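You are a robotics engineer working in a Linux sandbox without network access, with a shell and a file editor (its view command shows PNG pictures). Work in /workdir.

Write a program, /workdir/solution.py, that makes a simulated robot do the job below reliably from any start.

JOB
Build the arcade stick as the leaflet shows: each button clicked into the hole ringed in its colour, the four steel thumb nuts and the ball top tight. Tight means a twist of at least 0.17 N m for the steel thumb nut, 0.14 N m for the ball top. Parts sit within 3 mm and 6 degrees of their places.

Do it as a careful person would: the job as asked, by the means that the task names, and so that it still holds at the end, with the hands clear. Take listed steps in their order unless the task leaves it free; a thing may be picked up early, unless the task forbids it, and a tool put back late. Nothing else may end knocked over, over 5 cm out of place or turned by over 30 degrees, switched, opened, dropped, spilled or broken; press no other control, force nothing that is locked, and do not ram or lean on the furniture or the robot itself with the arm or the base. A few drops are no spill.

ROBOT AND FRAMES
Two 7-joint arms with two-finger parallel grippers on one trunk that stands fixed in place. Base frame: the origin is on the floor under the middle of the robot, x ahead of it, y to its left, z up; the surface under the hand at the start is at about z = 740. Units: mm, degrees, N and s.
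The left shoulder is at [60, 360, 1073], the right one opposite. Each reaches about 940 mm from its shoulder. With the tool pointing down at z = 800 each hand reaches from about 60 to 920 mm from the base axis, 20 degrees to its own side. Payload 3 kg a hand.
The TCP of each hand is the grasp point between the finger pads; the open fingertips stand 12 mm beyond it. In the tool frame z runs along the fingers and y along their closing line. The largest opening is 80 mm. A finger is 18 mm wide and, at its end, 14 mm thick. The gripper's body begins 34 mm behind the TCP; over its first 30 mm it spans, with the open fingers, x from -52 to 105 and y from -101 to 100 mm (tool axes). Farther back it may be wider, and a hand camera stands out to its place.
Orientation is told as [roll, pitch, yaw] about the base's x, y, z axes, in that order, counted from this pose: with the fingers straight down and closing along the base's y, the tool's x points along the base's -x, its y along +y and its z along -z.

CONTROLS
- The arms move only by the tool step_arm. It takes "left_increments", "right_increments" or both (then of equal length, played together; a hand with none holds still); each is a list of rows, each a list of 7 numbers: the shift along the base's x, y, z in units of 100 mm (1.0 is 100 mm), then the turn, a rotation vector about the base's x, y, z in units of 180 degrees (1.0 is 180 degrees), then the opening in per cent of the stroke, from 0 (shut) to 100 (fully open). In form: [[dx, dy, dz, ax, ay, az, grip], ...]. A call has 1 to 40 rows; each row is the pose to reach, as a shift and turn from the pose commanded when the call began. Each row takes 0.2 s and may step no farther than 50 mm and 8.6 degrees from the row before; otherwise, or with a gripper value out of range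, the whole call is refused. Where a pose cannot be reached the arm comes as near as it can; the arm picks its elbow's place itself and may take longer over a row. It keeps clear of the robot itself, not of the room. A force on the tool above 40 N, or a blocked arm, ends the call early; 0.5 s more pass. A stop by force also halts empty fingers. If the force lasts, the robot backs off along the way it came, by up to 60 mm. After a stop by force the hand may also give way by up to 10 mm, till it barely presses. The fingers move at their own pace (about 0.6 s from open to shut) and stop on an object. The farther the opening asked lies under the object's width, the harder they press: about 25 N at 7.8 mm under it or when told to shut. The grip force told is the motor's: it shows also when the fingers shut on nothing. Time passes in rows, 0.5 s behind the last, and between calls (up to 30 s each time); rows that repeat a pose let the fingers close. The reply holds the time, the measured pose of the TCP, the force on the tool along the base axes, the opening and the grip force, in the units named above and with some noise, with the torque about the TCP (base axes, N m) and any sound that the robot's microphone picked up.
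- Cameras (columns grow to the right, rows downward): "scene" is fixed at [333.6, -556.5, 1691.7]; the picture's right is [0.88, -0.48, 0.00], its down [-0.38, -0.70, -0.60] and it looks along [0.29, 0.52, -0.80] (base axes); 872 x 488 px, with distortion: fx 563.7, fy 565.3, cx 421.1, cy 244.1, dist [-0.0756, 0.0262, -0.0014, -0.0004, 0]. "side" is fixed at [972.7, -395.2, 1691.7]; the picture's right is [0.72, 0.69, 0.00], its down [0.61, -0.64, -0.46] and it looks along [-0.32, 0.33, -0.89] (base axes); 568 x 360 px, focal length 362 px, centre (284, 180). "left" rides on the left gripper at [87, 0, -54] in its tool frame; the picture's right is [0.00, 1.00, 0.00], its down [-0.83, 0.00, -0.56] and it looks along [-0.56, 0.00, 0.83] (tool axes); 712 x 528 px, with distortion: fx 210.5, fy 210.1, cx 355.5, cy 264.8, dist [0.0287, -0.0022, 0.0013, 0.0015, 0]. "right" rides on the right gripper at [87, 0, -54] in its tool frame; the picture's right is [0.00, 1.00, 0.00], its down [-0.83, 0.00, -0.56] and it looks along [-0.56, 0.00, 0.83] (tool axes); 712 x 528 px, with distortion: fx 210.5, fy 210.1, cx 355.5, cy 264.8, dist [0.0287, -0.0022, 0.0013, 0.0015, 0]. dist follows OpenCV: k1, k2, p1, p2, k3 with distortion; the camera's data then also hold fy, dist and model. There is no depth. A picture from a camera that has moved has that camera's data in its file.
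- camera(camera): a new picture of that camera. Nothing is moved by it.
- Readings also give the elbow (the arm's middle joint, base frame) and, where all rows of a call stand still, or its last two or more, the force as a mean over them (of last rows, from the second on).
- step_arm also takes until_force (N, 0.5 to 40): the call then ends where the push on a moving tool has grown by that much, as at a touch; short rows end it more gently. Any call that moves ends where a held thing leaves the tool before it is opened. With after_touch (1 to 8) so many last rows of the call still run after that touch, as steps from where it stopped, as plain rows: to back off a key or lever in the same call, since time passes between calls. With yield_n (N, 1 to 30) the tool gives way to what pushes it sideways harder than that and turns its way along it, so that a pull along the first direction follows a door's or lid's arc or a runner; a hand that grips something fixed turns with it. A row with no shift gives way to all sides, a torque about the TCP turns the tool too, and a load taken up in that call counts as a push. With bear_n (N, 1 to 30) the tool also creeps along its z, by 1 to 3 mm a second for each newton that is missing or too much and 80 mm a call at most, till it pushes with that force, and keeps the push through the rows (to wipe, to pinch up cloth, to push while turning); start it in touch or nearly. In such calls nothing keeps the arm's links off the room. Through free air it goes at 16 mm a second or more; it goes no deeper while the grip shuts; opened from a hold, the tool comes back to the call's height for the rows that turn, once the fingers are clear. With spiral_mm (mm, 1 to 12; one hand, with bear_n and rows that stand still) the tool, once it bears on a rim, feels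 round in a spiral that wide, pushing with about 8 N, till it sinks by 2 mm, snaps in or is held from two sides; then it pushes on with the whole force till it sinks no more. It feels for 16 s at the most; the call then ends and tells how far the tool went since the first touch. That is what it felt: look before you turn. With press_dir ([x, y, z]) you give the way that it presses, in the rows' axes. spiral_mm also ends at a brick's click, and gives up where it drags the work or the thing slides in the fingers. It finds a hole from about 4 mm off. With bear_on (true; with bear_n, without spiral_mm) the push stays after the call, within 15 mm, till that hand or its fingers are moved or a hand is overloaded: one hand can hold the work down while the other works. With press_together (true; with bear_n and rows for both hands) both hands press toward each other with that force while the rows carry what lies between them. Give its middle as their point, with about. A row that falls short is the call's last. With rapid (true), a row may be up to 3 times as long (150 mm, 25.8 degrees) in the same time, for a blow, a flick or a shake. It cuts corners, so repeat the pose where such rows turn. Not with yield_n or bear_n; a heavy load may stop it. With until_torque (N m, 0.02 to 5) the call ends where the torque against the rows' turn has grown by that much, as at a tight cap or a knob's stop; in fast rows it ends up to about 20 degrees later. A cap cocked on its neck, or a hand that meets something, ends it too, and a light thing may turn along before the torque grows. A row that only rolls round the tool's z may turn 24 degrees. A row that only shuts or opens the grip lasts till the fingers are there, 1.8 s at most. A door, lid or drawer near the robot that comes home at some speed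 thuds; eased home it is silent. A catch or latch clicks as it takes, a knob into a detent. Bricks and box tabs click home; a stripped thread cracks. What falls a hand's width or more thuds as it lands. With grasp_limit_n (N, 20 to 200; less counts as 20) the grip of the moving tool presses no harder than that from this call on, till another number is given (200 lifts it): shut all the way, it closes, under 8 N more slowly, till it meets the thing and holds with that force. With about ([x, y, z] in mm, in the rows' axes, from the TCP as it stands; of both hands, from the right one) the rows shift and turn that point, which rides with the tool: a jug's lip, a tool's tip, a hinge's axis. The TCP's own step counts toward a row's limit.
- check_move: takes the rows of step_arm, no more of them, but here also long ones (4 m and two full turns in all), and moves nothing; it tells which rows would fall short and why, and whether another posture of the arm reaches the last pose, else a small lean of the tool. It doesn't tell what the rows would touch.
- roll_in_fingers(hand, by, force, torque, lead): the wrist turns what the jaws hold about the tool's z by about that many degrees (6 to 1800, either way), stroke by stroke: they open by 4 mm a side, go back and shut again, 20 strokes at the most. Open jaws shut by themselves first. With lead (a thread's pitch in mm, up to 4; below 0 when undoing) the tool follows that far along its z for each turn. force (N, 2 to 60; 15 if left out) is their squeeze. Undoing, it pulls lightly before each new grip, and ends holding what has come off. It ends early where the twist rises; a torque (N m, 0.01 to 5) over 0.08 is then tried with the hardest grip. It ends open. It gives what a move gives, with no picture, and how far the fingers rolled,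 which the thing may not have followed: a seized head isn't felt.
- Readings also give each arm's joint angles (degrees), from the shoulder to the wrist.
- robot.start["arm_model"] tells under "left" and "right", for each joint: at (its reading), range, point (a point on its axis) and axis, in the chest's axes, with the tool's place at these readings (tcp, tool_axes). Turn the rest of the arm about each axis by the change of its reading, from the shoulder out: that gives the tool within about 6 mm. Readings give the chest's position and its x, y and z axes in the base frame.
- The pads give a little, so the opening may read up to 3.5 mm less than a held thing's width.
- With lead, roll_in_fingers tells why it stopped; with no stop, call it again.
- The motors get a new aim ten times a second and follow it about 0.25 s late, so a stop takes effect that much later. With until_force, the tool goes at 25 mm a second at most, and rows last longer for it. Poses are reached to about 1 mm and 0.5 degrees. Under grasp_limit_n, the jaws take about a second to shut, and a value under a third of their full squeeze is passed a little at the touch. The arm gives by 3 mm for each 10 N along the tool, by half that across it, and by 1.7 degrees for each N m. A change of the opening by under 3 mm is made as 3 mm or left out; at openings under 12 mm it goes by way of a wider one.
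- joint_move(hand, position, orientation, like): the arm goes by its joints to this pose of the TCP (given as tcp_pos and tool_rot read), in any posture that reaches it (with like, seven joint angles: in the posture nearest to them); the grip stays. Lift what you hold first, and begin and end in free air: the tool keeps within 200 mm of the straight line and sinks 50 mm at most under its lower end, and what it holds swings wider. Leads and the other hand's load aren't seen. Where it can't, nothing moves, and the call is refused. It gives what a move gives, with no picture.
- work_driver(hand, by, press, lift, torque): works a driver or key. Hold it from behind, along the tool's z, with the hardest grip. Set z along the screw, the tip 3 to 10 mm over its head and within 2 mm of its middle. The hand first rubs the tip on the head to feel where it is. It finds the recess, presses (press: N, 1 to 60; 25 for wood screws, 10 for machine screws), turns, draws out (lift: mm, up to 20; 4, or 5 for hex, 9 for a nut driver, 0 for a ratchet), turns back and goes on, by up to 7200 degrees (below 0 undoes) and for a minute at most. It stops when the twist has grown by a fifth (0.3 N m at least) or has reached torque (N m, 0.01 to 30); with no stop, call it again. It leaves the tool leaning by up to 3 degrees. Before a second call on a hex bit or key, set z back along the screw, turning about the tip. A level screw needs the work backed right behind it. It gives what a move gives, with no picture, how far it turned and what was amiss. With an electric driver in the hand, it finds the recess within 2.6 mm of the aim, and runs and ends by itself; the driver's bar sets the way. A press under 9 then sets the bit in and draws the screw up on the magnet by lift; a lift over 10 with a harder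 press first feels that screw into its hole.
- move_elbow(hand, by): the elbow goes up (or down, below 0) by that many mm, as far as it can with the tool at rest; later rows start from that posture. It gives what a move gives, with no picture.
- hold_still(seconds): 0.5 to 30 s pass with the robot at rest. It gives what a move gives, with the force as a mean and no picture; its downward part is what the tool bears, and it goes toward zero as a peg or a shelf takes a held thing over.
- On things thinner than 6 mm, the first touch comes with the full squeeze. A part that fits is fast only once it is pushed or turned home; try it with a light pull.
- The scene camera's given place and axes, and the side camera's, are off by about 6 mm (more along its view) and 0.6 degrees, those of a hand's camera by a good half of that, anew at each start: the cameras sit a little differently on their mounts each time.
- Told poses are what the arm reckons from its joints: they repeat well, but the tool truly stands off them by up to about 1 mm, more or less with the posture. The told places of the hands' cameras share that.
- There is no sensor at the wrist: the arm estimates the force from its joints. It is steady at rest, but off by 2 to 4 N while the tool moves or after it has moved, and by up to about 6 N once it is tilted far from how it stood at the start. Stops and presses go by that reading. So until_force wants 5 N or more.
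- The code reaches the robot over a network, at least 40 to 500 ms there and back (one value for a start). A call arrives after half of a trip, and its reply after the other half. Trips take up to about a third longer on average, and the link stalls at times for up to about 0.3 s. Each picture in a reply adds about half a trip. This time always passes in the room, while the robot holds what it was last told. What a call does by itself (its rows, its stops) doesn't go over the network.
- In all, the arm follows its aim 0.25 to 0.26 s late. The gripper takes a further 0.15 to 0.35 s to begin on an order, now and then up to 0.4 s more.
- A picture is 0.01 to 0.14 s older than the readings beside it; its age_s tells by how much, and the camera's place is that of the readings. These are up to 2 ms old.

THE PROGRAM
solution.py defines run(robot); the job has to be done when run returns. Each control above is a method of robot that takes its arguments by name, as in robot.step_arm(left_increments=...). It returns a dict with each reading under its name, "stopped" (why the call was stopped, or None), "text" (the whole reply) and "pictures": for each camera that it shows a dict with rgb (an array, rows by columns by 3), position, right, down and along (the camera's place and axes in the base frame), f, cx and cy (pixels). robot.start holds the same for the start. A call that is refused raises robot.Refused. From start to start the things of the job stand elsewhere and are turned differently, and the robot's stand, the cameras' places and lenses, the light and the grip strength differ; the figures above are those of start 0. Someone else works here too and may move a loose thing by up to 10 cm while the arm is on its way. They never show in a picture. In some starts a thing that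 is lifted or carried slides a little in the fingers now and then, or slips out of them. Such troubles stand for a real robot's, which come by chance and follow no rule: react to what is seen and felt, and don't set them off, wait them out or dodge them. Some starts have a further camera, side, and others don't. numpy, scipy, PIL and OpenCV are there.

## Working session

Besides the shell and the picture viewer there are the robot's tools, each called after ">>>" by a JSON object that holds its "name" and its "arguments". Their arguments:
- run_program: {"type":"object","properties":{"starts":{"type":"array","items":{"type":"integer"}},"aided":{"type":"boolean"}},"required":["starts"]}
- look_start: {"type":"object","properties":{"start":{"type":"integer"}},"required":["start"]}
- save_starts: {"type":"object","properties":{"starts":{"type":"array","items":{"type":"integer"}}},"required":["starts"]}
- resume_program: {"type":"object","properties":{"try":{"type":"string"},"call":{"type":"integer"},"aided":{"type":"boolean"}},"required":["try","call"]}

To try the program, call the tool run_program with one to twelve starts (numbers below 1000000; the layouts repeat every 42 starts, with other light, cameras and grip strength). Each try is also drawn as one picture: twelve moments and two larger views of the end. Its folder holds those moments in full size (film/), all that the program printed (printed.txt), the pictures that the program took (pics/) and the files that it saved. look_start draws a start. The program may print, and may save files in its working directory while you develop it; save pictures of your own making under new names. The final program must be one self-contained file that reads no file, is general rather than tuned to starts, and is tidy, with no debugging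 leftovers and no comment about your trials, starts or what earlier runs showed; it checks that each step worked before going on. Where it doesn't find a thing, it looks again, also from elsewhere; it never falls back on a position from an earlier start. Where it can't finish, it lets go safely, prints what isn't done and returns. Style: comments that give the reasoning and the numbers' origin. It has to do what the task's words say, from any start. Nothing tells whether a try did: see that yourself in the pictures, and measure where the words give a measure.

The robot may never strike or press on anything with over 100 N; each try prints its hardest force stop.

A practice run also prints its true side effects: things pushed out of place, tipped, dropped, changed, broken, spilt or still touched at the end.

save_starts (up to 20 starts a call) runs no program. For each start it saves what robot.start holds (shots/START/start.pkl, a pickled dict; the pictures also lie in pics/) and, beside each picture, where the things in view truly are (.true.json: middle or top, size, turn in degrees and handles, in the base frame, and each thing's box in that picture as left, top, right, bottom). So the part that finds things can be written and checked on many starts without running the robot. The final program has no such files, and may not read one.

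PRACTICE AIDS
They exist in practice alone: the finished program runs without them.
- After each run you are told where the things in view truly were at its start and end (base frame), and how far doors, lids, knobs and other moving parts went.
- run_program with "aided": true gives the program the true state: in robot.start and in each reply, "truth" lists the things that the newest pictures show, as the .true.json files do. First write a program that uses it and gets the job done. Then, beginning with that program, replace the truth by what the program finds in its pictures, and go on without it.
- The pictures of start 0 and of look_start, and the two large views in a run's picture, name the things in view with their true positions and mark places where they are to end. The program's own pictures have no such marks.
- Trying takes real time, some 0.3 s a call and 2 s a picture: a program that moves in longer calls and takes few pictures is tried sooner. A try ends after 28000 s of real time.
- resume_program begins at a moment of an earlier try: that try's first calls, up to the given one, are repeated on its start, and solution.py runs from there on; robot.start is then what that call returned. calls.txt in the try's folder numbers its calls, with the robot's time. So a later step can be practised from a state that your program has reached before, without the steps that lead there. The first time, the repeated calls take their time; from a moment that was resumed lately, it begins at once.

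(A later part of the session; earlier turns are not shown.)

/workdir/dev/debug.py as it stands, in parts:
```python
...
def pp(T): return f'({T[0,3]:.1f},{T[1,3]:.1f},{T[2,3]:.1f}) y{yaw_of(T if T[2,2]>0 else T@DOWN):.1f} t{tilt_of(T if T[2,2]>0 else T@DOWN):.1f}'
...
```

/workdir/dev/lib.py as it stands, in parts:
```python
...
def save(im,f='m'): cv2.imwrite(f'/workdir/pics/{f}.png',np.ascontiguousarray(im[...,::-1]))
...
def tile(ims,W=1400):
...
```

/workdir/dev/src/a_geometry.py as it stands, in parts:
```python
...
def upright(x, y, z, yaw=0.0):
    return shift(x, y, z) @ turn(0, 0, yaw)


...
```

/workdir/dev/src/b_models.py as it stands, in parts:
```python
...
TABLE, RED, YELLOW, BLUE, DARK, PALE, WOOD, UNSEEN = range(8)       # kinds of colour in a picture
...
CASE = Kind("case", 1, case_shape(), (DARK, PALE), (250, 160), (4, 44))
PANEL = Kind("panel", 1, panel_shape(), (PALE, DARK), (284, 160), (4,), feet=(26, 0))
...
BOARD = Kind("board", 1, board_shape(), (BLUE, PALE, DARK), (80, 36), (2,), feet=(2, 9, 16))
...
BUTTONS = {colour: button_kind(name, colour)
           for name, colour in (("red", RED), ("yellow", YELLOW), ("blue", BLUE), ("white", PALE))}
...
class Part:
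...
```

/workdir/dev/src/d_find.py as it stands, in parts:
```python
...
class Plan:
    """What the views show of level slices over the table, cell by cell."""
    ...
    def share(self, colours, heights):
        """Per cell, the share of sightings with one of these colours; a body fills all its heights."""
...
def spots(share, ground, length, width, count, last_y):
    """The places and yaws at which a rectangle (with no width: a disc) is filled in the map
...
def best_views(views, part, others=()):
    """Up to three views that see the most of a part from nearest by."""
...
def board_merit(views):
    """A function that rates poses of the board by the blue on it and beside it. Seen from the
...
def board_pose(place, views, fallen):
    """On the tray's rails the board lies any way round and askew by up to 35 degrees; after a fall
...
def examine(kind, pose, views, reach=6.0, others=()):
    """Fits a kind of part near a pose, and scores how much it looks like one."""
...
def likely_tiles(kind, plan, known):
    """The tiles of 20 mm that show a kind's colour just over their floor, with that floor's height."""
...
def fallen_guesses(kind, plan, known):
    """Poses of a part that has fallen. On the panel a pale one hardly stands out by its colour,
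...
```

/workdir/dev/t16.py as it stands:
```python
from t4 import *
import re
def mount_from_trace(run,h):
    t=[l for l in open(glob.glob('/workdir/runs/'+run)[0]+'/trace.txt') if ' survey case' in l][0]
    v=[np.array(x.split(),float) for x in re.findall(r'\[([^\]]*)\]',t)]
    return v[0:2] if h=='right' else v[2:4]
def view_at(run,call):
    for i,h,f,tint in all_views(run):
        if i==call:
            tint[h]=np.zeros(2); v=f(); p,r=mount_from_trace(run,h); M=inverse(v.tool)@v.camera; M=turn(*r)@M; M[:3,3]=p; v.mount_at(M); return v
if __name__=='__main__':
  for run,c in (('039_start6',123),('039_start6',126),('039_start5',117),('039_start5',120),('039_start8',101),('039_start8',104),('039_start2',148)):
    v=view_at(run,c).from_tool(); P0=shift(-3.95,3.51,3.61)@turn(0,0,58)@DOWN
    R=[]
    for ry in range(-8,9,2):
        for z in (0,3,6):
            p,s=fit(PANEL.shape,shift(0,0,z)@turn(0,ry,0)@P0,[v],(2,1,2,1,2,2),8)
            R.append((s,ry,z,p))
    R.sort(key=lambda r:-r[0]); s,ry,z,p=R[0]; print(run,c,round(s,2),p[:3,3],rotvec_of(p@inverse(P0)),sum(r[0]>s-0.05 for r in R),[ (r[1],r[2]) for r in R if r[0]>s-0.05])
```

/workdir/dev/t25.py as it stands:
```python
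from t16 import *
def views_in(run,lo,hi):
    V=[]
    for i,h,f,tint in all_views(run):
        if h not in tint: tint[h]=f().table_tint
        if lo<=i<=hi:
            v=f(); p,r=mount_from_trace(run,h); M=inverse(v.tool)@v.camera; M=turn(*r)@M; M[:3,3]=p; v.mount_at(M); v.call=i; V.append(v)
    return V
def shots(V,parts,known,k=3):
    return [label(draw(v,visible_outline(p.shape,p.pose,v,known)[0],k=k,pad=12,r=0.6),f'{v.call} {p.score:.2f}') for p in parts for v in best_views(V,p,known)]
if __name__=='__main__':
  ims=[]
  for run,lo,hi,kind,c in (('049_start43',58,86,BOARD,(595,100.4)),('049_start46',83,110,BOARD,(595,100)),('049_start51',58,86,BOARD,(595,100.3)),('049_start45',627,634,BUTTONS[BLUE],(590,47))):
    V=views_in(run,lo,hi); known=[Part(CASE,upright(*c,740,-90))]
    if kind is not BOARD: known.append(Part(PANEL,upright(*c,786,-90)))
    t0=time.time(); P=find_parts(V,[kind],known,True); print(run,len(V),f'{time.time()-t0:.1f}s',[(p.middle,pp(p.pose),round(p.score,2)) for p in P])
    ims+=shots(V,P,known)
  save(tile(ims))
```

View /workdir/pics/m.png

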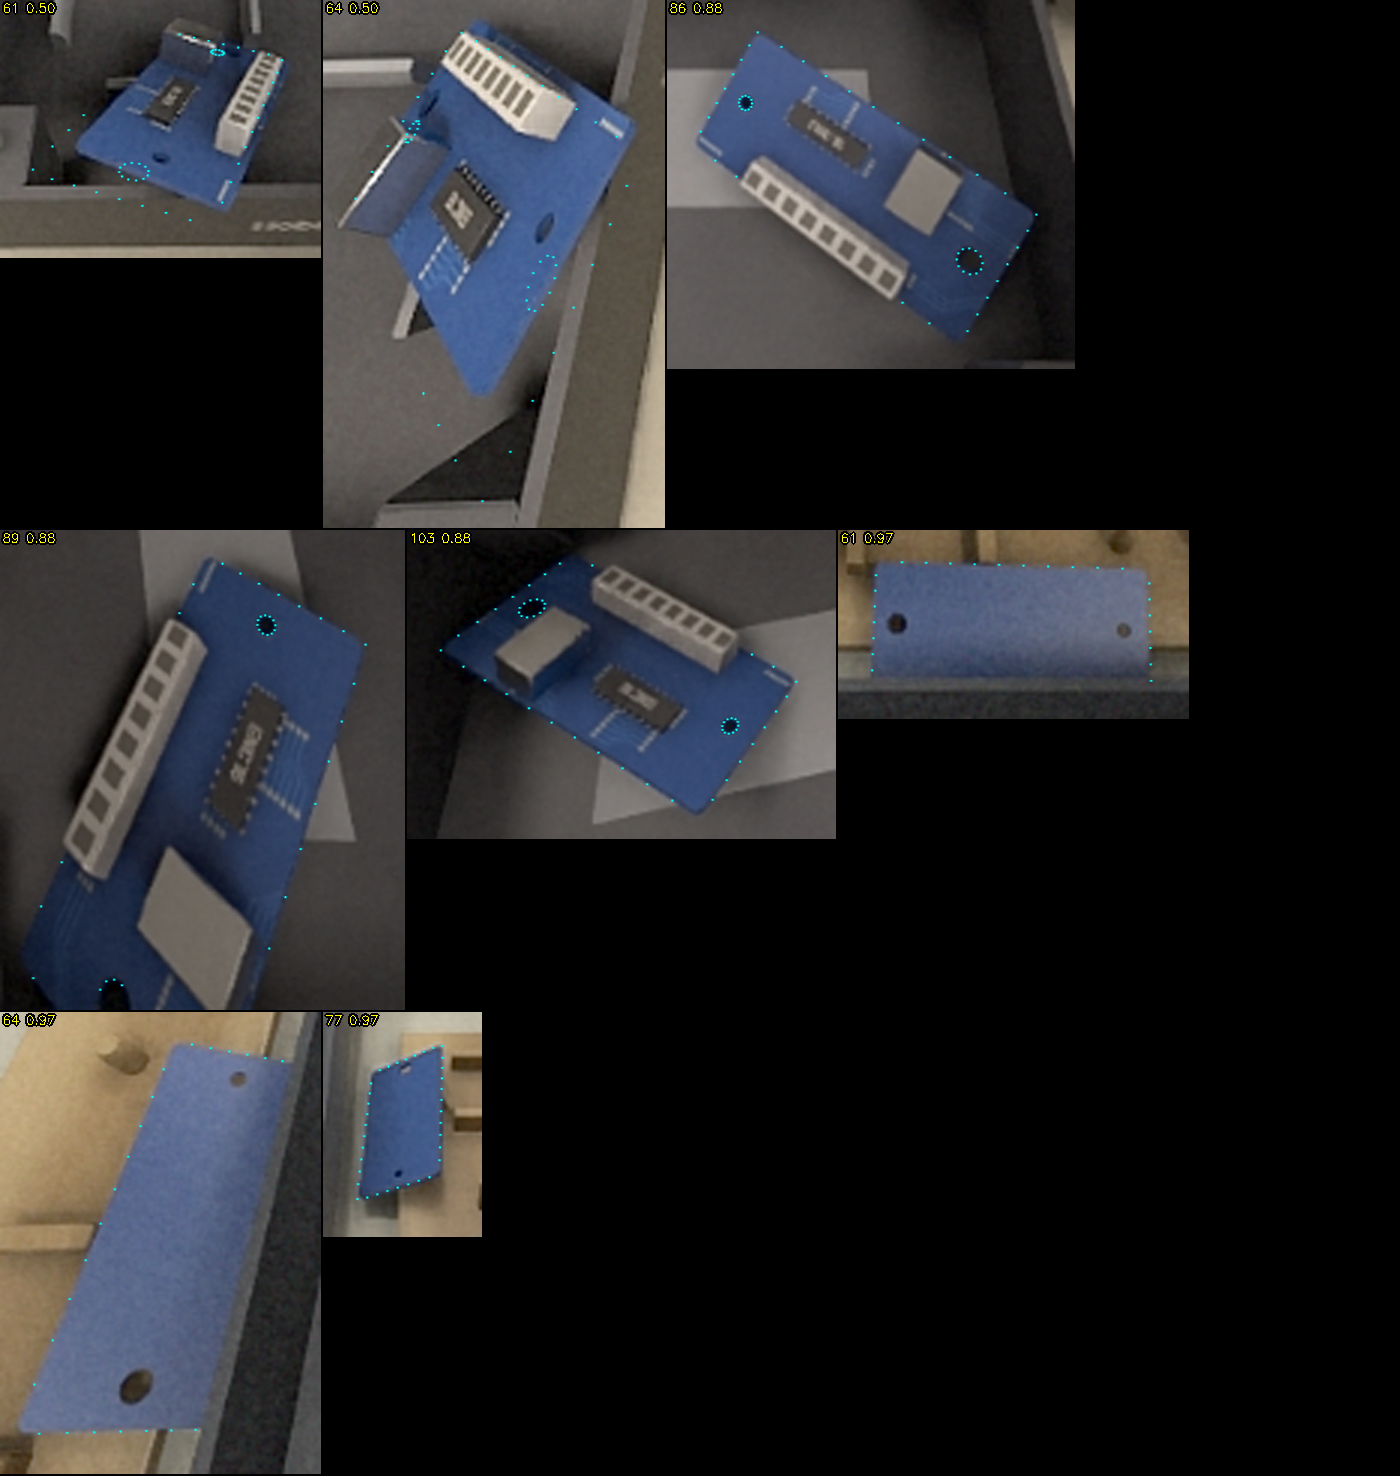

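```bash
cd /workdir/dev; cat > t26.py <<'E'
from t25 import *
V=views_in('049_start43',58,86); known=[Part(CASE,upright(595,100.4,740,-90))]
print([(v.call,v.eye.round()) for v in V])
plan=Plan(V)
blue = np.max([plan.share((BLUE,), [height]) for height in (2,9,16,25,35,45)], axis=0); print(spots(blue, np.ones_like(blue), 70, 0, 4, 530))
W=best_views(V,Part(BOARD,upright(550,161,762))); print([v.call for v in W])
for place in ((550,161,762),(550,161,774)):
  for views in (W,[v for v in V if v.call in (61,64,77,79,83,85)]):
    p=board_pose(place,views,True); m=board_merit(views); e=examine(BOARD,p,V,7,known); print(pp(p),m(p[None,:3,:3],p[None,:3,3]),pp(e.pose),e.score)
V=views_in('049_start45',627,634); known=[Part(CASE,upright(590,47,740,-90)),Part(PANEL,upright(590,47,786,-90))]; K=BUTTONS[BLUE]
print([(v.call,v.eye.round()) for v in V]); plan=Plan(V)
print(list(likely_tiles(K,plan,known)))
G=fallen_guesses(K,plan,known); P=sorted([examine(K,g,V,5,known) for g in G],key=lambda p:-p.score)
for p in P[:3]: print(pp(p.pose),p.score)
save(tile(shots(V,P[:3],known,4)))
E
python3 t26.py
```

```text
[(61, array([472., 168., 924.])), (64, array([467., 164., 924.])), (68, array([ 370., -146.,  939.])), (71, array([ 370., -416.,  938.])), (73, array([ 576., -417.,  938.])), (75, array([ 746., -376.,  938.])), (77, array([ 706., -156.,  938.])), (79, array([575., -66., 939.])), (82, array([370., 373., 944.])), (84, array([594., 534., 944.])), (86, array([705., 374., 945.]))]
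[(np.float64(548.0), np.float64(164.0), 0.0), (np.float64(378.0), np.float64(48.0), 0.0), (np.float64(434.0), np.float64(-58.0), 0.0), (np.float64(856.0), np.float64(-26.0), 0.0)]
[61, 64, 79]
(547.1,162.4,770.6) yaw -28.2 tilt 32.3 [1.92] (552.8,164.0,761.1) yaw -20.4 tilt 32.2 0.5562542542747488
(547.2,162.4,770.4) yaw -28.2 tilt 32.4 [1.92] (541.5,156.3,768.5) yaw -28.3 tilt 29.2 0.35141398637335025
(547.1,162.4,770.5) yaw -28.3 tilt 32.4 [1.92] (541.3,156.3,768.9) yaw -28.1 tilt 29.2 0.35337032196003293
(547.2,162.4,770.3) yaw -28.3 tilt 32.5 [1.92] (541.1,156.3,769.3) yaw -28.3 tilt 29.3 0.36898254859711394
[(630, array([ 450., -104.,  922.])), (633, array([ 450., -104.,  923.]))]
[(np.float64(420.0), np.float64(-140.0), 740.0), (np.float64(420.0), np.float64(-120.0), 740.0), (np.float64(440.0), np.float64(-140.0), 740.0), (np.float64(440.0), np.float64(-120.0), 740.0), (np.float64(440.0), np.float64(-100.0), 740.0), (np.float64(460.0), np.float64(-140.0), 740.0), (np.float64(460.0), np.float64(-120.0), 740.0), (np.float64(540.0), np.float64(-60.0), np.float64(790.0)), (np.float64(540.0), np.float64(-40.0), np.float64(790.0)), (np.float64(540.0), np.float64(40.0), np.float64(790.0)), (np.float64(540.0), np.float64(60.0), np.float64(790.0)), (np.float64(540.0), np.float64(80.0), np.float64(790.0)), (np.float64(560.0), np.float64(-60.0), np.float64(790.0)), (np.float64(560.0), np.float64(-40.0), np.float64(790.0)), (np.float64(560.0), np.float64(-20.0), np.float64(790.0)), (np.float64(560.0), np.float64(40.0), np.float64(790.0)), (np.float64(560.0), np.float64(60.0), np.float64(790.0)), (np.float64(560.0), np.float64(80.0), np.float64(790.0)), (np.float64(580.0), np.float64(-20.0), np.float64(790.0)), (np.float64(580.0), np.float64(0.0), np.float64(790.0)), (np.float64(600.0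), np.float64(-40.0), np.float64(790.0)), (np.float64(600.0), np.float64(-20.0), np.float64(790.0))]
(566.0,-32.9,797.9) yaw 113.4 tilt 84.7 0.1073530842965042
(554.1,-26.2,804.5) yaw 93.5 tilt 87.2 0.10481795428814619
(554.4,-26.1,804.2) yaw 93.3 tilt 87.0 0.10473716902134692
```

View /workdir/pics/m.png

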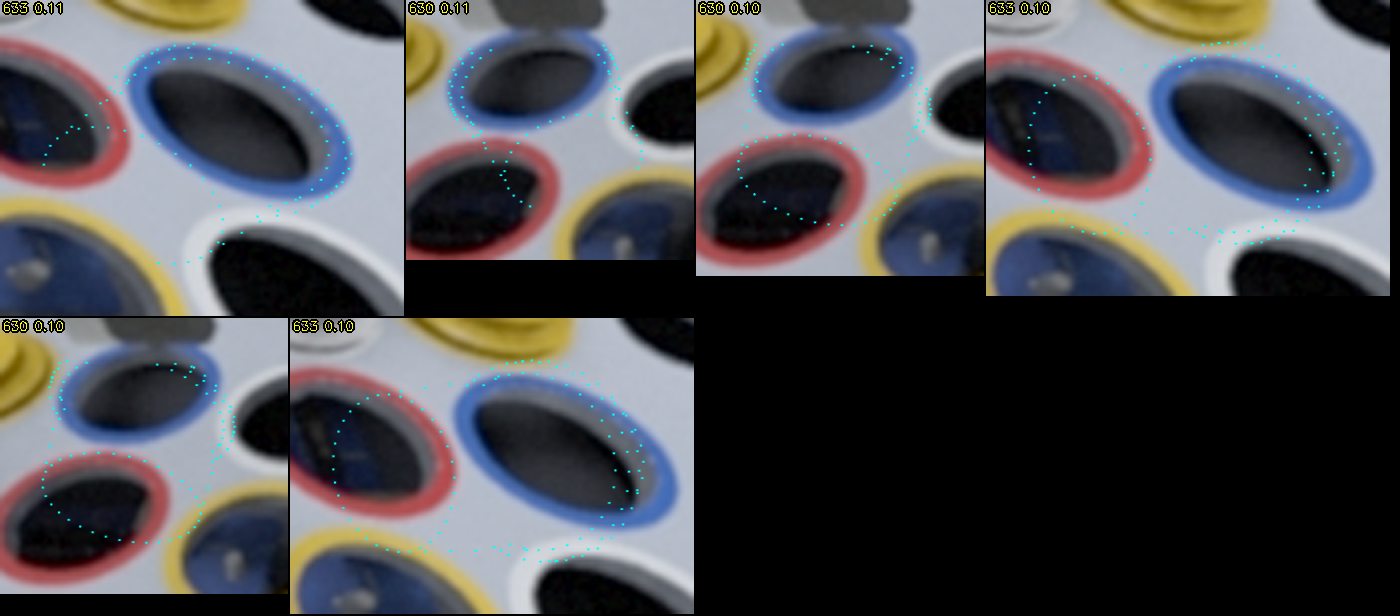

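```bash
cd /workdir/dev; wc -l src/*; cat src/a_geometry.py src/b_models.py
```

```text
  229 src/a_geometry.py
  149 src/b_models.py
  193 src/c_vision.py
  309 src/d_find.py
  188 src/e_arm.py
  222 src/f_plan.py
  342 src/g_bench.py
  275 src/h_job.py
 1907 total
"""Builds the arcade stick in the leaflet's order, with the two hand cameras as its eyes.

Every part is a small solid model that is fitted to the edges in the pictures. A grasp is
chosen by reach and by clearance from all known things; the held part and its place are then
measured in one picture, and the part is set in by touch. Units: mm, degrees, N, N m.
"""
import copy
import dataclasses
import functools
import itertools
import math

import cv2
import numpy as np
from scipy.ndimage import maximum_filter1d
from scipy.optimize import linear_sum_assignment
from scipy.spatial.transform import Rotation

TABLE_Z = 740.0
UP = np.array([0.0, 0.0, 1.0])


# ---------------------------------------------------------------- poses (4 x 4 matrices)

def shift(x, y, z):
    pose = np.eye(4)
    pose[:3, 3] = x, y, z
    return pose


def turn(x, y, z):
    """The pose that turns by this rotation vector."""
    pose = np.eye(4)
    pose[:3, :3] = cv2.Rodrigues(np.radians([float(x), float(y), float(z)]))[0]
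    return pose


def upright(x, y, z, yaw=0.0):
    return shift(x, y, z) @ turn(0, 0, yaw)


def inverse(pose):
    return np.linalg.inv(pose)


def carry(pose, points):
    return np.asarray(points, float) @ pose[:3, :3].T + pose[:3, 3]


def yaw_of(pose):
    return math.degrees(math.atan2(pose[1, 0] - pose[0, 1], pose[0, 0] + pose[1, 1]))


def tilt_of(pose):
    return math.degrees(math.acos(np.clip(pose[2, 2], -1, 1)))


def rotvec_of(pose):
    return Rotation.from_matrix(pose[:3, :3]).as_rotvec(degrees=True)


def wrap(angle, period=360.0):
    return (angle + period / 2) % period - period / 2


def gap(a, b):
    """The level distance between two poses."""
    return float(np.linalg.norm(a[:2, 3] - b[:2, 3]))


def unit(vectors):
    return vectors / np.maximum(np.linalg.norm(vectors, axis=-1, keepdims=True), 1e-9)


# ---------------------------------------------------------------- solid models
# A curve is a pair of arrays: points on it, and its directions there.

def circle(x, y, z, radius):
    angles = np.linspace(0, 2 * np.pi, int(np.clip(2.6 * radius, 12, 36)), endpoint=False)
    cos, sin = np.cos(angles), np.sin(angles)
    return (np.stack([x + radius * cos, y + radius * sin, z + 0 * cos], 1),
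            np.stack([-sin, cos, 0 * cos], 1))


def line(start, end):
    start, end = np.array(start, float), np.array(end, float)
    count = int(np.clip(1.2 * math.sqrt(np.linalg.norm(end - start)), 1, 20))
    share = np.linspace(0.05, 0.95, 2 * count + 1)[1::2, None]
    return start + share * (end - start), np.tile(unit(end - start), (count, 1))


def join(curves):
    return tuple(np.concatenate(arrays) for arrays in zip(*curves))


def rectangle(x0, x1, y0, y1, z):
    corners = [(x0, y0, z), (x1, y0, z), (x1, y1, z), (x0, y1, z)]
    return join(line(corners[k - 1], corners[k]) for k in range(4))


def span(low, high, step):
    return np.linspace(low, high, int(math.ceil((high - low) / step)) + 1)


def grid(*axes):
    return np.stack(np.meshgrid(*axes, indexing="ij"), -1).reshape(-1, len(axes))


def slab(start, way, low, high):
    """The stretch of the rays start + t * way that lies between low and high."""
    way = np.where(np.abs(way) < 1e-9, 1e-9, way)
    first, second = (low - start) / way, (high - start) / way
    return np.minimum(first, second), np.maximum(first, second)


class Box:
    def __init__(self, x0, x1, y0, y1, z0, z1):
        self.low = np.array([min(x0, x1), min(y0, y1), min(z0, z1)], float)
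        self.high = np.array([max(x0, x1), max(y0, y1), max(z0, z1)], float)
        self.corners = grid(*zip(self.low, self.high))

    def edges(self, eye):
        """Its silhouette: the edges at which a face toward the eye meets one that is turned away."""
        facing = np.where(self.corners == self.low, eye < self.low, eye > self.high)
        return join(line(a, b) for (a, faces), (b, _) in itertools.combinations(zip(self.corners, facing), 2)
                    if np.count_nonzero(a != b) == 1 and np.count_nonzero(faces[a == b]) == 1)

    def hides(self, points, eye, grow):
        enter, leave = slab(points, eye - points, self.low - grow, self.high + grow)
        return np.maximum(enter.max(1), 0) < np.minimum(leave.min(1), 1)

    def filling(self, step):
        return grid(*(span(low, high, step) for low, high in zip(self.low, self.high)))

    def distance(self, points):
        beyond = np.maximum(self.low - points, points - self.high)
        return np.linalg.norm(np.maximum(beyond, 0), axis=1) + np.minimum(beyond.max(1), 0)


class Cylinder:
    """An upright cylinder; its radius may be smaller by taper at the bottom."""

    def __init__(self, radius, z0, z1, x=0.0, y=0.0, taper=0.0):
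        self.radius, self.foot, self.z0, self.z1 = radius, radius - taper, z0, z1
        self.axis = np.array([x, y], float)

    def edges(self, eye):
        curves = [circle(*self.axis, self.z0, self.foot), circle(*self.axis, self.z1, self.radius)]
        way = eye[:2] - self.axis
        if np.linalg.norm(way) > 1.2 * self.radius:
            aside = math.acos(self.radius / np.linalg.norm(way))
            for angle in math.atan2(way[1], way[0]) + np.array([-aside, aside]):
                out = np.array([math.cos(angle), math.sin(angle)])
                curves.append(line((*self.axis + self.foot * out, self.z0), (*self.axis + self.radius * out, self.z1)))
        return join(curves)

    def hides(self, points, eye, grow):
        way, off = eye - points, points[:, :2] - self.axis
        enter, leave = slab(points[:, 2], way[:, 2], self.z0 - grow, self.z1 + grow)
        enter, leave = np.maximum(enter, 0), np.minimum(leave, 1)
        nearest = -(off * way[:, :2]).sum(1) / np.maximum((way[:, :2] ** 2).sum(1), 1e-9)
        miss = np.linalg.norm(off + np.clip(nearest, enter, leave)[:, None] * way[:, :2], axis=1)
        return (enter < leave) & (miss < self.foot + grow)

    def filling(self, step):
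        rings = [circle(*self.axis, z, radius)[0] for z in span(self.z0, self.z1, step)
                 for radius in span(0, np.interp(z, (self.z0, self.z1), (self.foot, self.radius)), step)[1:]]
        return np.concatenate(rings)


class Sphere:
    def __init__(self, radius, z):
        self.radius, self.middle = radius, np.array([0.0, 0.0, z])

    def edges(self, eye):
        way = eye - self.middle
        along, share = unit(way), self.radius / np.linalg.norm(way)
        across = unit(np.cross(along, [1.0, 0.0, 0.0] if abs(along[0]) < 0.7 else [0.0, 1.0, 0.0]))
        axes = np.array([across, np.cross(along, across), along])
        points, ways = circle(0, 0, self.radius * share, self.radius * math.sqrt(1 - share ** 2))
        return self.middle + points @ axes, ways @ axes

    def hides(self, points, eye, grow):
        way, off = eye - points, points - self.middle
        nearest = np.clip(-(off * way).sum(1) / (way ** 2).sum(1), 0, 1)
        return np.linalg.norm(off + nearest[:, None] * way, axis=1) < self.radius + grow

    def filling(self, step):
        heights = span(-self.radius, self.radius, step)
        return np.concatenate([circle(0, 0, self.middle[2] + z, math.sqrt(self.radius ** 2 - z ** 2))[0]
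                               for z in heights])


class Shape:
    """Solids, which hide things and are kept clear of, and the curves that pictures show of them:
    the marks, and the edges of those solids that are drawn (all, unless told otherwise)."""

    def __init__(self, solids, marks=(), drawn=None):
        self.solids, self.marks = list(solids), list(marks)
        self.drawn = self.solids if drawn is None else drawn

    def hides(self, points, eye, grow):
        hidden = np.zeros(len(points), bool)
        for solid in self.solids:
            hidden |= solid.hides(points, eye, grow)
        return hidden

    def outline(self, eye):
        """The curves that an eye at this point of the shape's own frame sees."""
        curves = self.marks + [solid.edges(eye) for solid in self.drawn]
        points, ways = join(curves)
        seen = ~self.hides(points, eye, -0.15)
        return points[seen], ways[seen]

    def cloud(self):
        """Points all through the solids, close enough that no finger fits between them."""
        return np.concatenate([solid.filling(4.0) for solid in self.solids])

    def steady(self):
        """The tilt from which it surely falls back on its foot: 3/4 of that at which it tips over."""
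        foot = self.cloud[self.cloud[:, 2] < self.cloud[:, 2].min() + 0.1]
        return max(1.0, 0.75 * math.degrees(math.atan2(foot[:, :2].max(0).min(), self.cloud[:, 2].mean())))

    def laid(self, turned):
        """The pose in which it is turned so, with its middle over the origin and its lowest point at z = 0."""
        cloud = carry(turned, self.cloud)
        return shift(*-cloud[:, :2].mean(0), -cloud[:, 2].min()) @ turned


# ---------------------------------------------------------------- the parts
# Sizes measured on the kit. Each frame has its origin under the part's middle, z up.

STUDS = [(x, y) for x in (-112, 112) for y in (-67, 67)]
LEVER_HOLE = (-76, -4)
BIG_HOLES = [(-18, 8), (-18, -30), (20, 20), (20, -18), (58, 20), (58, -18), (96, 14), (96, -24)]
SMALL_HOLES = [(-8, 58), (26, 58)]
RIM_Z = 46.0          # top of the case's walls, on which the panel lies
PANEL_TOP = 4.0
STUD_TOP = 58.5
PITCH = 1.0           # of the studs' threads and the lever's
SHAFT_TOP = 81.0      # tip of the lever's thread over its own foot
WASHER_PEG = (-66, 0, 22)       # its top, on the tray


def case_shape():
    walls = [Box(-125, 125, side * 77, side * 80, 0, RIM_Z) for side in (-1, 1)]
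    walls += [Box(side * 122, side * 125, -80, 80, 0, RIM_Z) for side in (-1, 1)]
    posts = [Box(x / 112 * 102, x / 112 * 122, y / 67 * 57, y / 67 * 77, 0, RIM_Z) for x, y in STUDS]
    studs = [Cylinder(3, RIM_Z, STUD_TOP, x, y) for x, y in STUDS]
    marks = [rectangle(-125, 125, -80, 80, RIM_Z), rectangle(4, 86, -24, 14, 6.4)]     # rim, grey plate
    marks += [circle(x, -5, 14.3, 5) for x in (12, 78)]           # the board's standoffs
    return Shape(walls + posts + studs + [Box(-122, 122, -77, 77, 0, 6)], marks, drawn=studs)


def panel_shape():
    marks = [circle(x, y, PANEL_TOP, 18) for x, y in BIG_HOLES]     # the coloured rings
    marks += [circle(x, y, PANEL_TOP, 11.8) for x, y in SMALL_HOLES + [LEVER_HOLE]]
    marks += [circle(x, y, PANEL_TOP, 3.5) for x, y in STUDS]
    marks.append(rectangle(-142, 142, -80, 80, PANEL_TOP))
    return Shape([Box(-142, 142, -80, 80, 0, PANEL_TOP)], marks, drawn=[])


def button_shape(body, flange, plunger):
    """Body, flange and plunger, with their rounded rims where pictures show them; the top is at 30."""
    return Shape([Cylinder(body, 0.9, 22.6, taper=1.5), Cylinder(flange, 22.6, 24), Cylinder(plunger, 24, 29)])


def tray_shape():
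    """The wooden tray, with pegs for the washer and the sleeve and two rails for the board."""
    props = [Cylinder(5, 6, 22, -66), Cylinder(3.3, 6, 21, -22), Box(22, 27, -12, 12, 6, 15), Box(64, 69, -12, 12, 6, 15)]
    return Shape([Box(-95, 95, -35, 35, 0, 6)] + props, [rectangle(-95, 95, -35, 35, 6)], drawn=props)


def board_shape():
    """The circuit board with its USB socket and its long connector."""
    solids = [Box(-40, 40, -18, 18, 0, 1.7), Box(10, 22, 2, 17, 1.7, 11.7), Box(-22, 22, -16, -9, 1.7, 10.7)]
    return Shape(solids, [circle(-33, 0, 1.7, 1.9), circle(33, 0, 1.7, 2.9)], drawn=solids[:1])


def lever_shape():
    solids = [Box(-28, 28, -28, 28, 0, 25.5), Cylinder(10.5, 25.5, 33), Cylinder(4.5, 33, 73), Cylinder(3, 73, SHAFT_TOP)]
    return Shape(solids, [rectangle(-28, 28, -28, 28, 25.5)], drawn=solids[2:])


TABLE, RED, YELLOW, BLUE, DARK, PALE, WOOD, UNSEEN = range(8)       # kinds of colour in a picture


@dataclasses.dataclass(eq=False)
class Kind:
    name: str
    count: int
    shape: Shape
    colours: tuple      # what its pixels look like; the first is the commonest
    size: tuple         # length and width seen from above; no width for a round thing
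    levels: tuple       # heights over its foot that its body fills
    feet: tuple = (0,)  # heights over the table at which it may be found
    tilts: tuple = (0,)     # in which it may come to rest after a fall


def button_kind(name, colour):
    return Kind(name + " button", 2, button_shape(14.6, 16.5, 12.2), (colour,), (31, 0), (10, 23), tilts=(0, 81, 180))


CASE = Kind("case", 1, case_shape(), (DARK, PALE), (250, 160), (4, 44))
PANEL = Kind("panel", 1, panel_shape(), (PALE, DARK), (284, 160), (4,), feet=(26, 0))
TRAY = Kind("tray", 1, tray_shape(), (WOOD, DARK, BLUE), (190, 70), (6,))
BOARD = Kind("board", 1, board_shape(), (BLUE, PALE, DARK), (80, 36), (2,), feet=(2, 9, 16))
LEVER = Kind("lever", 1, lever_shape(), (PALE, DARK), (56, 56), (10, 25), tilts=(0, 90))
NUT = Kind("thumb nut", 4, Shape([Cylinder(8, 0, 3.5), Cylinder(11, 3.5, 12.7)], [circle(0, 0, 12.7, 2.8)]),
           (PALE, DARK), (22, 0), (7, 12), tilts=(0, 90, 180))
SLEEVE = Kind("sleeve", 1, Shape([Cylinder(6.6, 0, 34.8)], [circle(0, 0, 34.8, 4.7)]), (DARK,), (13.5, 0), (10, 30),
              feet=(0, 6), tilts=(0, 90))
WASHER = Kind("washer", 1, Shape([Cylinder(19, 0, 2)], [circle(0, 0, 2, 7.3)]), (DARK,), (38, 0), (2,), feet=(16, 6, 0))
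BALL = Kind("ball top", 1, Shape([Sphere(16.85, 16)]), (RED,), (34, 0), (16,))
SMALL_BUTTON = Kind("black button", 2, button_shape(11.6, 13.5, 9.4), (DARK,), (25, 0), (10, 23), tilts=(0, 81, 180))
BUTTONS = {colour: button_kind(name, colour)
           for name, colour in (("red", RED), ("yellow", YELLOW), ("blue", BLUE), ("white", PALE))}
LEAFLET = Kind("leaflet", 1, Shape([Box(-150, 150, -210, 210, -2, 0)], [rectangle(-150, 150, -210, 210, 0)], drawn=[]),
               (PALE,), (310, 420), (0,))
PANEL_REST = Kind("panel's rest", 1, Shape([Box(-142, 142, -80, 80, -4, 0)]), (DARK,), (0, 0), (0,))
KINDS = [CASE, PANEL, TRAY, BOARD, LEVER, *BUTTONS.values(), SMALL_BUTTON, BALL, NUT, SLEEVE, WASHER]
FLOORS = {CASE: 6.0, PANEL: PANEL_TOP, TRAY: 6.0}       # level faces on which other things may lie


@dataclasses.dataclass(eq=False)
class Part:
    kind: Kind
    pose: np.ndarray
    score: float = 1.0

    @property
    def shape(self):
        return self.kind.shape

    @property
    def middle(self):
        return carry(self.pose, self.shape.cloud.mean(0))

    def covers(self, point):
        """Whether a point lies over or under it."""
        (x, y, _), (length, width) = np.abs(carry(inverse(self.pose), point)), self.kind.size
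        return (x < length / 2 and y < width / 2) if width else math.hypot(x, y) < length / 2 + 3


def floor_under(parts, x, y):
    return max((part.pose[2, 3] + FLOORS[part.kind] for part in parts
                if part.kind in FLOORS and part.covers((x, y, TABLE_Z))), default=TABLE_Z)


# ---------------------------------------------------------------- the gripper, in the tool's frame

TIP = 12.0      # the fingertips stand this far beyond the TCP


@functools.lru_cache(maxsize=64)
def finger_boxes(opening):
    """Each finger is 14 thick at its pad and flares to 26 on its way up to the body."""
    half = opening / 2
    return [Box(-9, 9, side * (half + inner), side * (half + outer), z0, z1) for side in (-1, 1)
            for inner, outer, z0, z1 in ((0, 14.3, -5.2, TIP), (6, 19, -11, -5.2), (10, 23, -17, -11), (12, 26.3, -36, -17))]


def finger_shape(opening):
    """What hides things from the hand's camera, which sees a pad end 9.6 beyond the TCP."""
    boxes = copy.deepcopy(finger_boxes(opening))
    for box in boxes:
        box.high[2] = min(box.high[2], 9.6)
    return Shape(boxes + [Box(-60, 33, -102, 102, -120, -37)])


def pad_shape(opening):
    """The dark pads' clearest edges: toward the finger, at the tip and at the far upper corner."""
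    edges = [((8.4, 1.5, 9.6), (8.4, 8, 9.6)), ((8.4, 9.4, -4), (8.4, 9.4, 8.5)),
             ((-7.5, 8, -5.8), (7.5, 8, -5.8)), ((-8.4, 1.5, -5.8), (-8.4, 7.5, -5.8))]
    ends = np.array(edges) + [0, opening / 2, 0]
    return Shape([], [line(*pair * [1, side, 1]) for pair in ends for side in (-1, 1)])
```

```bash
cd /workdir/dev; cat src/c_vision.py
```

```text
# ---------------------------------------------------------------- pictures

def camera_pose(picture):
    pose = shift(*picture["position"])
    pose[:3, :3] = Rotation.from_matrix(np.array([picture[k] for k in ("right", "down", "along")]).T).as_matrix()
    return pose


def tints(image):
    """Logarithms of red over green, of blue over green, and of green: shade changes only the last."""
    logs = np.log(image + 4)
    return logs[..., 0] - logs[..., 1], logs[..., 2] - logs[..., 1], logs[..., 1]


class View:
    """One picture of a hand's camera, with the tool's pose and opening at that moment."""

    def __init__(self, picture, tool, mount, opening, table_tint=None):
        self.rgb, self.tool, self.opening = np.ascontiguousarray(picture["rgb"]), tool, opening
        self.focus = np.array([picture["f"], picture.get("fy", picture["f"])], float)
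        self.centre = np.array([picture["cx"], picture["cy"]]) - 0.5    # told from the pixel's corner
        self.lens = np.array(picture.get("dist", np.zeros(5)), float)
        self.image = cv2.GaussianBlur(self.rgb.astype(np.float32), (0, 0), 0.6)
        self.fingers = finger_shape(opening)
        self.mount_at(mount)
        self.table_tint = self.commonest_tint() if table_tint is None else table_tint

    def mount_at(self, mount):
        self.camera = self.tool @ mount
        self.eye = self.camera[:3, 3]

    def from_tool(self):
        """The same picture with the tool's frame for a world, to fit what rides in the hand."""
        other = copy.copy(self)
        other.tool = np.eye(4)
        other.mount_at(inverse(self.tool) @ self.camera)
        return other

    def project(self, points):
        local = (points - self.eye) @ self.camera[:3, :3]
        depth = np.maximum(local[..., 2], 1e-3)
        x, y = local[..., 0] / depth, local[..., 1] / depth
        k1, k2, p1, p2 = self.lens[:4]
        square = np.minimum(x * x + y * y, 9)       # beyond the picture the lens's model folds back
        radial = 1 + k1 * square + k2 * square ** 2
        return self.centre + self.focus * np.stack([x * radial + 2 * p1 * x * y + p2 * (square + 2 * x * x),
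                                                    y * radial + 2 * p2 * x * y + p1 * (square + 2 * y * y)], -1)

    def rays(self, pixels):
        matrix = np.array([[self.focus[0], 0, self.centre[0]], [0, self.focus[1], self.centre[1]], [0, 0, 1]])
        flat = cv2.undistortPoints(np.asarray(pixels, float).reshape(-1, 1, 2), matrix, self.lens)[:, 0]
        return unit(np.hstack([flat, np.ones((len(flat), 1))])) @ self.camera[:3, :3].T

    def commonest_tint(self):
        """The tint that most of the table top straight under the camera has."""
        points = grid(np.arange(0, 200, 5.0), np.arange(-150, 150, 5.0), [TABLE_Z]) + [*self.eye[:2], 0]
        red, blue, _ = tints(self.sample(self.project(points[self.sees(points)])))
        samples = np.stack([red, blue], 1)
        alike = np.abs(samples[:, None] - samples).max(2) < 0.02
        return np.median(samples[alike[alike.sum(1).argmax()]], axis=0)

    def colours(self):
        """Each pixel's kind of colour, judged against the table, which cancels light and cast."""
        red, blue, green = tints(cv2.GaussianBlur(self.image, (0, 0), 0.6))
        red, blue = red - self.table_tint[0], blue - self.table_tint[1]
        height, width = red.shape
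        pixels = grid(np.arange(1.5, height, 4), np.arange(1.5, width, 4))[:, ::-1]
        covered = ~self.sees(self.eye + 1000 * self.rays(pixels), grow=1.5)
        covered = cv2.resize(covered.reshape(len(np.arange(1.5, height, 4)), -1).astype(np.uint8), (width, height))
        plain = (np.abs(red) < 0.03) & (np.abs(blue) < 0.03) & (covered == 0)
        light = green - np.percentile(green[plain] if plain.sum() > 2000 else green, 65)
        black = (light < -1.3) | ((light < -0.55) & (blue > 0.04))      # shadows keep the table's tint
        return np.select([covered > 0, red > 0.45, blue < -0.6, blue - red > 0.5, black,
                          blue > 0.04, (red > 0.08) & (blue < -0.1)],
                         [UNSEEN, RED, YELLOW, BLUE, DARK, PALE, WOOD], TABLE).astype(np.uint8)

    def colours_at(self, points):
        height, width = self.colours.shape
        pixels = np.clip(self.project(points) + 0.5, 0, [width - 1, height - 1]).astype(int)
        return self.colours[pixels[..., 1], pixels[..., 0]]         # the picture's border is UNSEEN

    def inside(self, pixels, border):
        height, width = self.rgb.shape[:2]
        return ((pixels[..., 0] > border) & (pixels[..., 0] < width - 1 - border)
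                & (pixels[..., 1] > border) & (pixels[..., 1] < height - 1 - border))

    def sees(self, points, others=(), grow=1.0):
        """Which points lie in the picture, hidden neither by the gripper nor by the other parts."""
        seen = self.inside(self.project(points), 6)
        for shape, pose in [(self.fingers, self.tool)] + [(part.shape, part.pose) for part in others]:
            back = inverse(pose)
            seen &= ~shape.hides(carry(back, points), carry(back, self.eye), grow if shape is self.fingers else -0.3)
        return seen

    def sample(self, pixels, image=None):
        image = self.image if image is None else image
        flat = pixels.reshape(len(pixels), -1, 2).astype(np.float32)
        values = cv2.remap(image, flat, None, cv2.INTER_LINEAR, borderMode=cv2.BORDER_REPLICATE)
        return values.reshape(pixels.shape[:-1] + image.shape[2:])

    def normals(self, points, ways):
        """The pixels of a curve, and the directions across it in the picture."""
        pixels = self.project(points)
        along = unit(self.project(points + 0.05 * ways) - pixels)
        return pixels, np.stack([along[:, 1], -along[:, 0]], 1)

    def edge_offsets(self, pixels, normals, reach):
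        """How far across the curve the clearest edge lies (pixels), and its contrast."""
        steps = np.arange(-reach - 0.75, reach + 0.76, 0.25)
        across = pixels[:, None] + steps[None, :, None] * normals[:, None]
        along = 0.8 * np.stack([-normals[:, 1], normals[:, 0]], 1)[:, None]
        profile = (self.sample(across - along) + self.sample(across) + self.sample(across + along)) / 3
        contrast, steps = np.linalg.norm(profile[:, 4:] - profile[:, :-4], axis=2), steps[2:-2]
        before, middle, after = contrast[:, :-2], contrast[:, 1:-1], contrast[:, 2:]
        # Of two edges the nearer one wins, unless the farther is much the clearer.
        merit = np.where((middle >= before) & (middle > after), middle, 0) / (1 + (steps[1:-1] / reach) ** 2)
        pick = np.arange(len(pixels)), merit.argmax(1)
        bend = np.minimum(before[pick] - 2 * middle[pick] + after[pick], -1e-6)
        offsets = steps[1:-1][pick[1]] + 0.125 * (before[pick] - after[pick]) / bend
        return offsets, np.where(merit[pick] > 0, middle[pick], 0)


def visible_outline(shape, pose, view, others=()):
    points, ways = shape.outline(carry(inverse(pose), view.eye))
    points, ways = carry(pose, points), ways @ pose[:3, :3].T
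    seen = view.sees(points, others)
    return points[seen], ways[seen]


def edge_strengths(shape, pose, view, shifts, others=(), across=0.7):
    """For each shift of a model and each point of its outline, from 0 to 1, how much the picture changes across it."""
    points, ways = visible_outline(shape, pose, view, others)
    if len(points) == 0:
        return np.zeros((len(shifts), 0))
    aside, pixels = across * view.normals(points, ways)[1], view.project(points + shifts[:, None])
    contrast = np.linalg.norm(view.sample(pixels + aside) - view.sample(pixels - aside), axis=2)
    return contrast / (contrast + 20)


def slide(shape, pose, views, reach, others=()):
    """Tries level shifts of a model up to reach (mm) and takes the one with most edges under it."""
    shifts = grid(span(-reach, reach, 1.2), span(-reach, reach, 1.2), [0.0])
    merit = sum(edge_strengths(shape, pose, view, shifts, others).sum(1) for view in views)
    return shift(*shifts[np.argmax(merit - 1e-3 * np.linalg.norm(shifts, axis=1))]) @ pose


EDGE_CONTRAST = 5.0     # grey levels a pixel; the grain stays under half of it
PER_DEGREE = np.array([1, 1, 1, *[math.pi / 180] * 3])


def edge_rows(shape, pose, view, reach, pivot, others=()):
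    """A row for each point of a model's outline: the pixels that it goes across itself for each mm
    of shift and each degree of turn about pivot, the pixels to the edge, and the edge's weight."""
    points, ways = visible_outline(shape, pose, view, others)
    if len(points) == 0:
        return np.zeros((0, 8))
    pixels, normals = view.normals(points, ways)
    offset, contrast = view.edge_offsets(pixels, normals, reach)
    per_mm = np.stack([((view.project(points + 0.1 * axis) - pixels) * normals).sum(1) / 0.1 for axis in np.eye(3)], 1)
    return np.column_stack([np.hstack([per_mm, np.cross(points - pivot, per_mm)]) * PER_DEGREE,
                            offset, np.where(contrast > EDGE_CONTRAST, contrast / (contrast + 15), 0)])


def solve(rows, spread, moved, reach):
    """Least squares, with Cauchy's weights against wrong edges, for unknowns that lie within about
    spread of where they began and have moved so far. Gives the next step and the share of edges found."""
    slopes, offsets, weights = rows[:, :-2], rows[:, -2], rows[:, -1]
    step, scale, firmness = 0 * moved, max(0.35, reach / 4), np.maximum(spread, 1e-4) ** -2
    for _ in range(8):
        trust = weights / (1 + ((offsets - slopes @ step) / scale) ** 2) / (2 * scale) ** 2
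        step = np.linalg.solve(slopes.T @ (trust[:, None] * slopes) + np.diag(firmness),
                               slopes.T @ (trust * offsets) - moved * firmness)
    return step, np.sum((weights > 0) & (np.abs(offsets - slopes @ step) < 0.8)) / max(len(rows), 1)


def nudged(pose, step):
    return shift(*pose[:3, 3] + step[:3]) @ turn(*step[3:]) @ shift(*-pose[:3, 3]) @ pose


def fit(shape, pose, views, spread, reach=4.0, others=()):
    """Moves a model onto the edges in the views; gives its pose and the share of edges found.

    spread: how far it may be off in x, y, z and about x, y, z (base axes). reach: in pixels.
    """
    moved = np.zeros(6)
    for width in np.geomspace(reach, 1.5, 6):
        rows = np.vstack([edge_rows(shape, pose, view, width, pose[:3, 3], others) for view in views])
        step, found = solve(rows, spread, moved, width)
        pose, moved = nudged(pose, step), moved + step
    return pose, found
```

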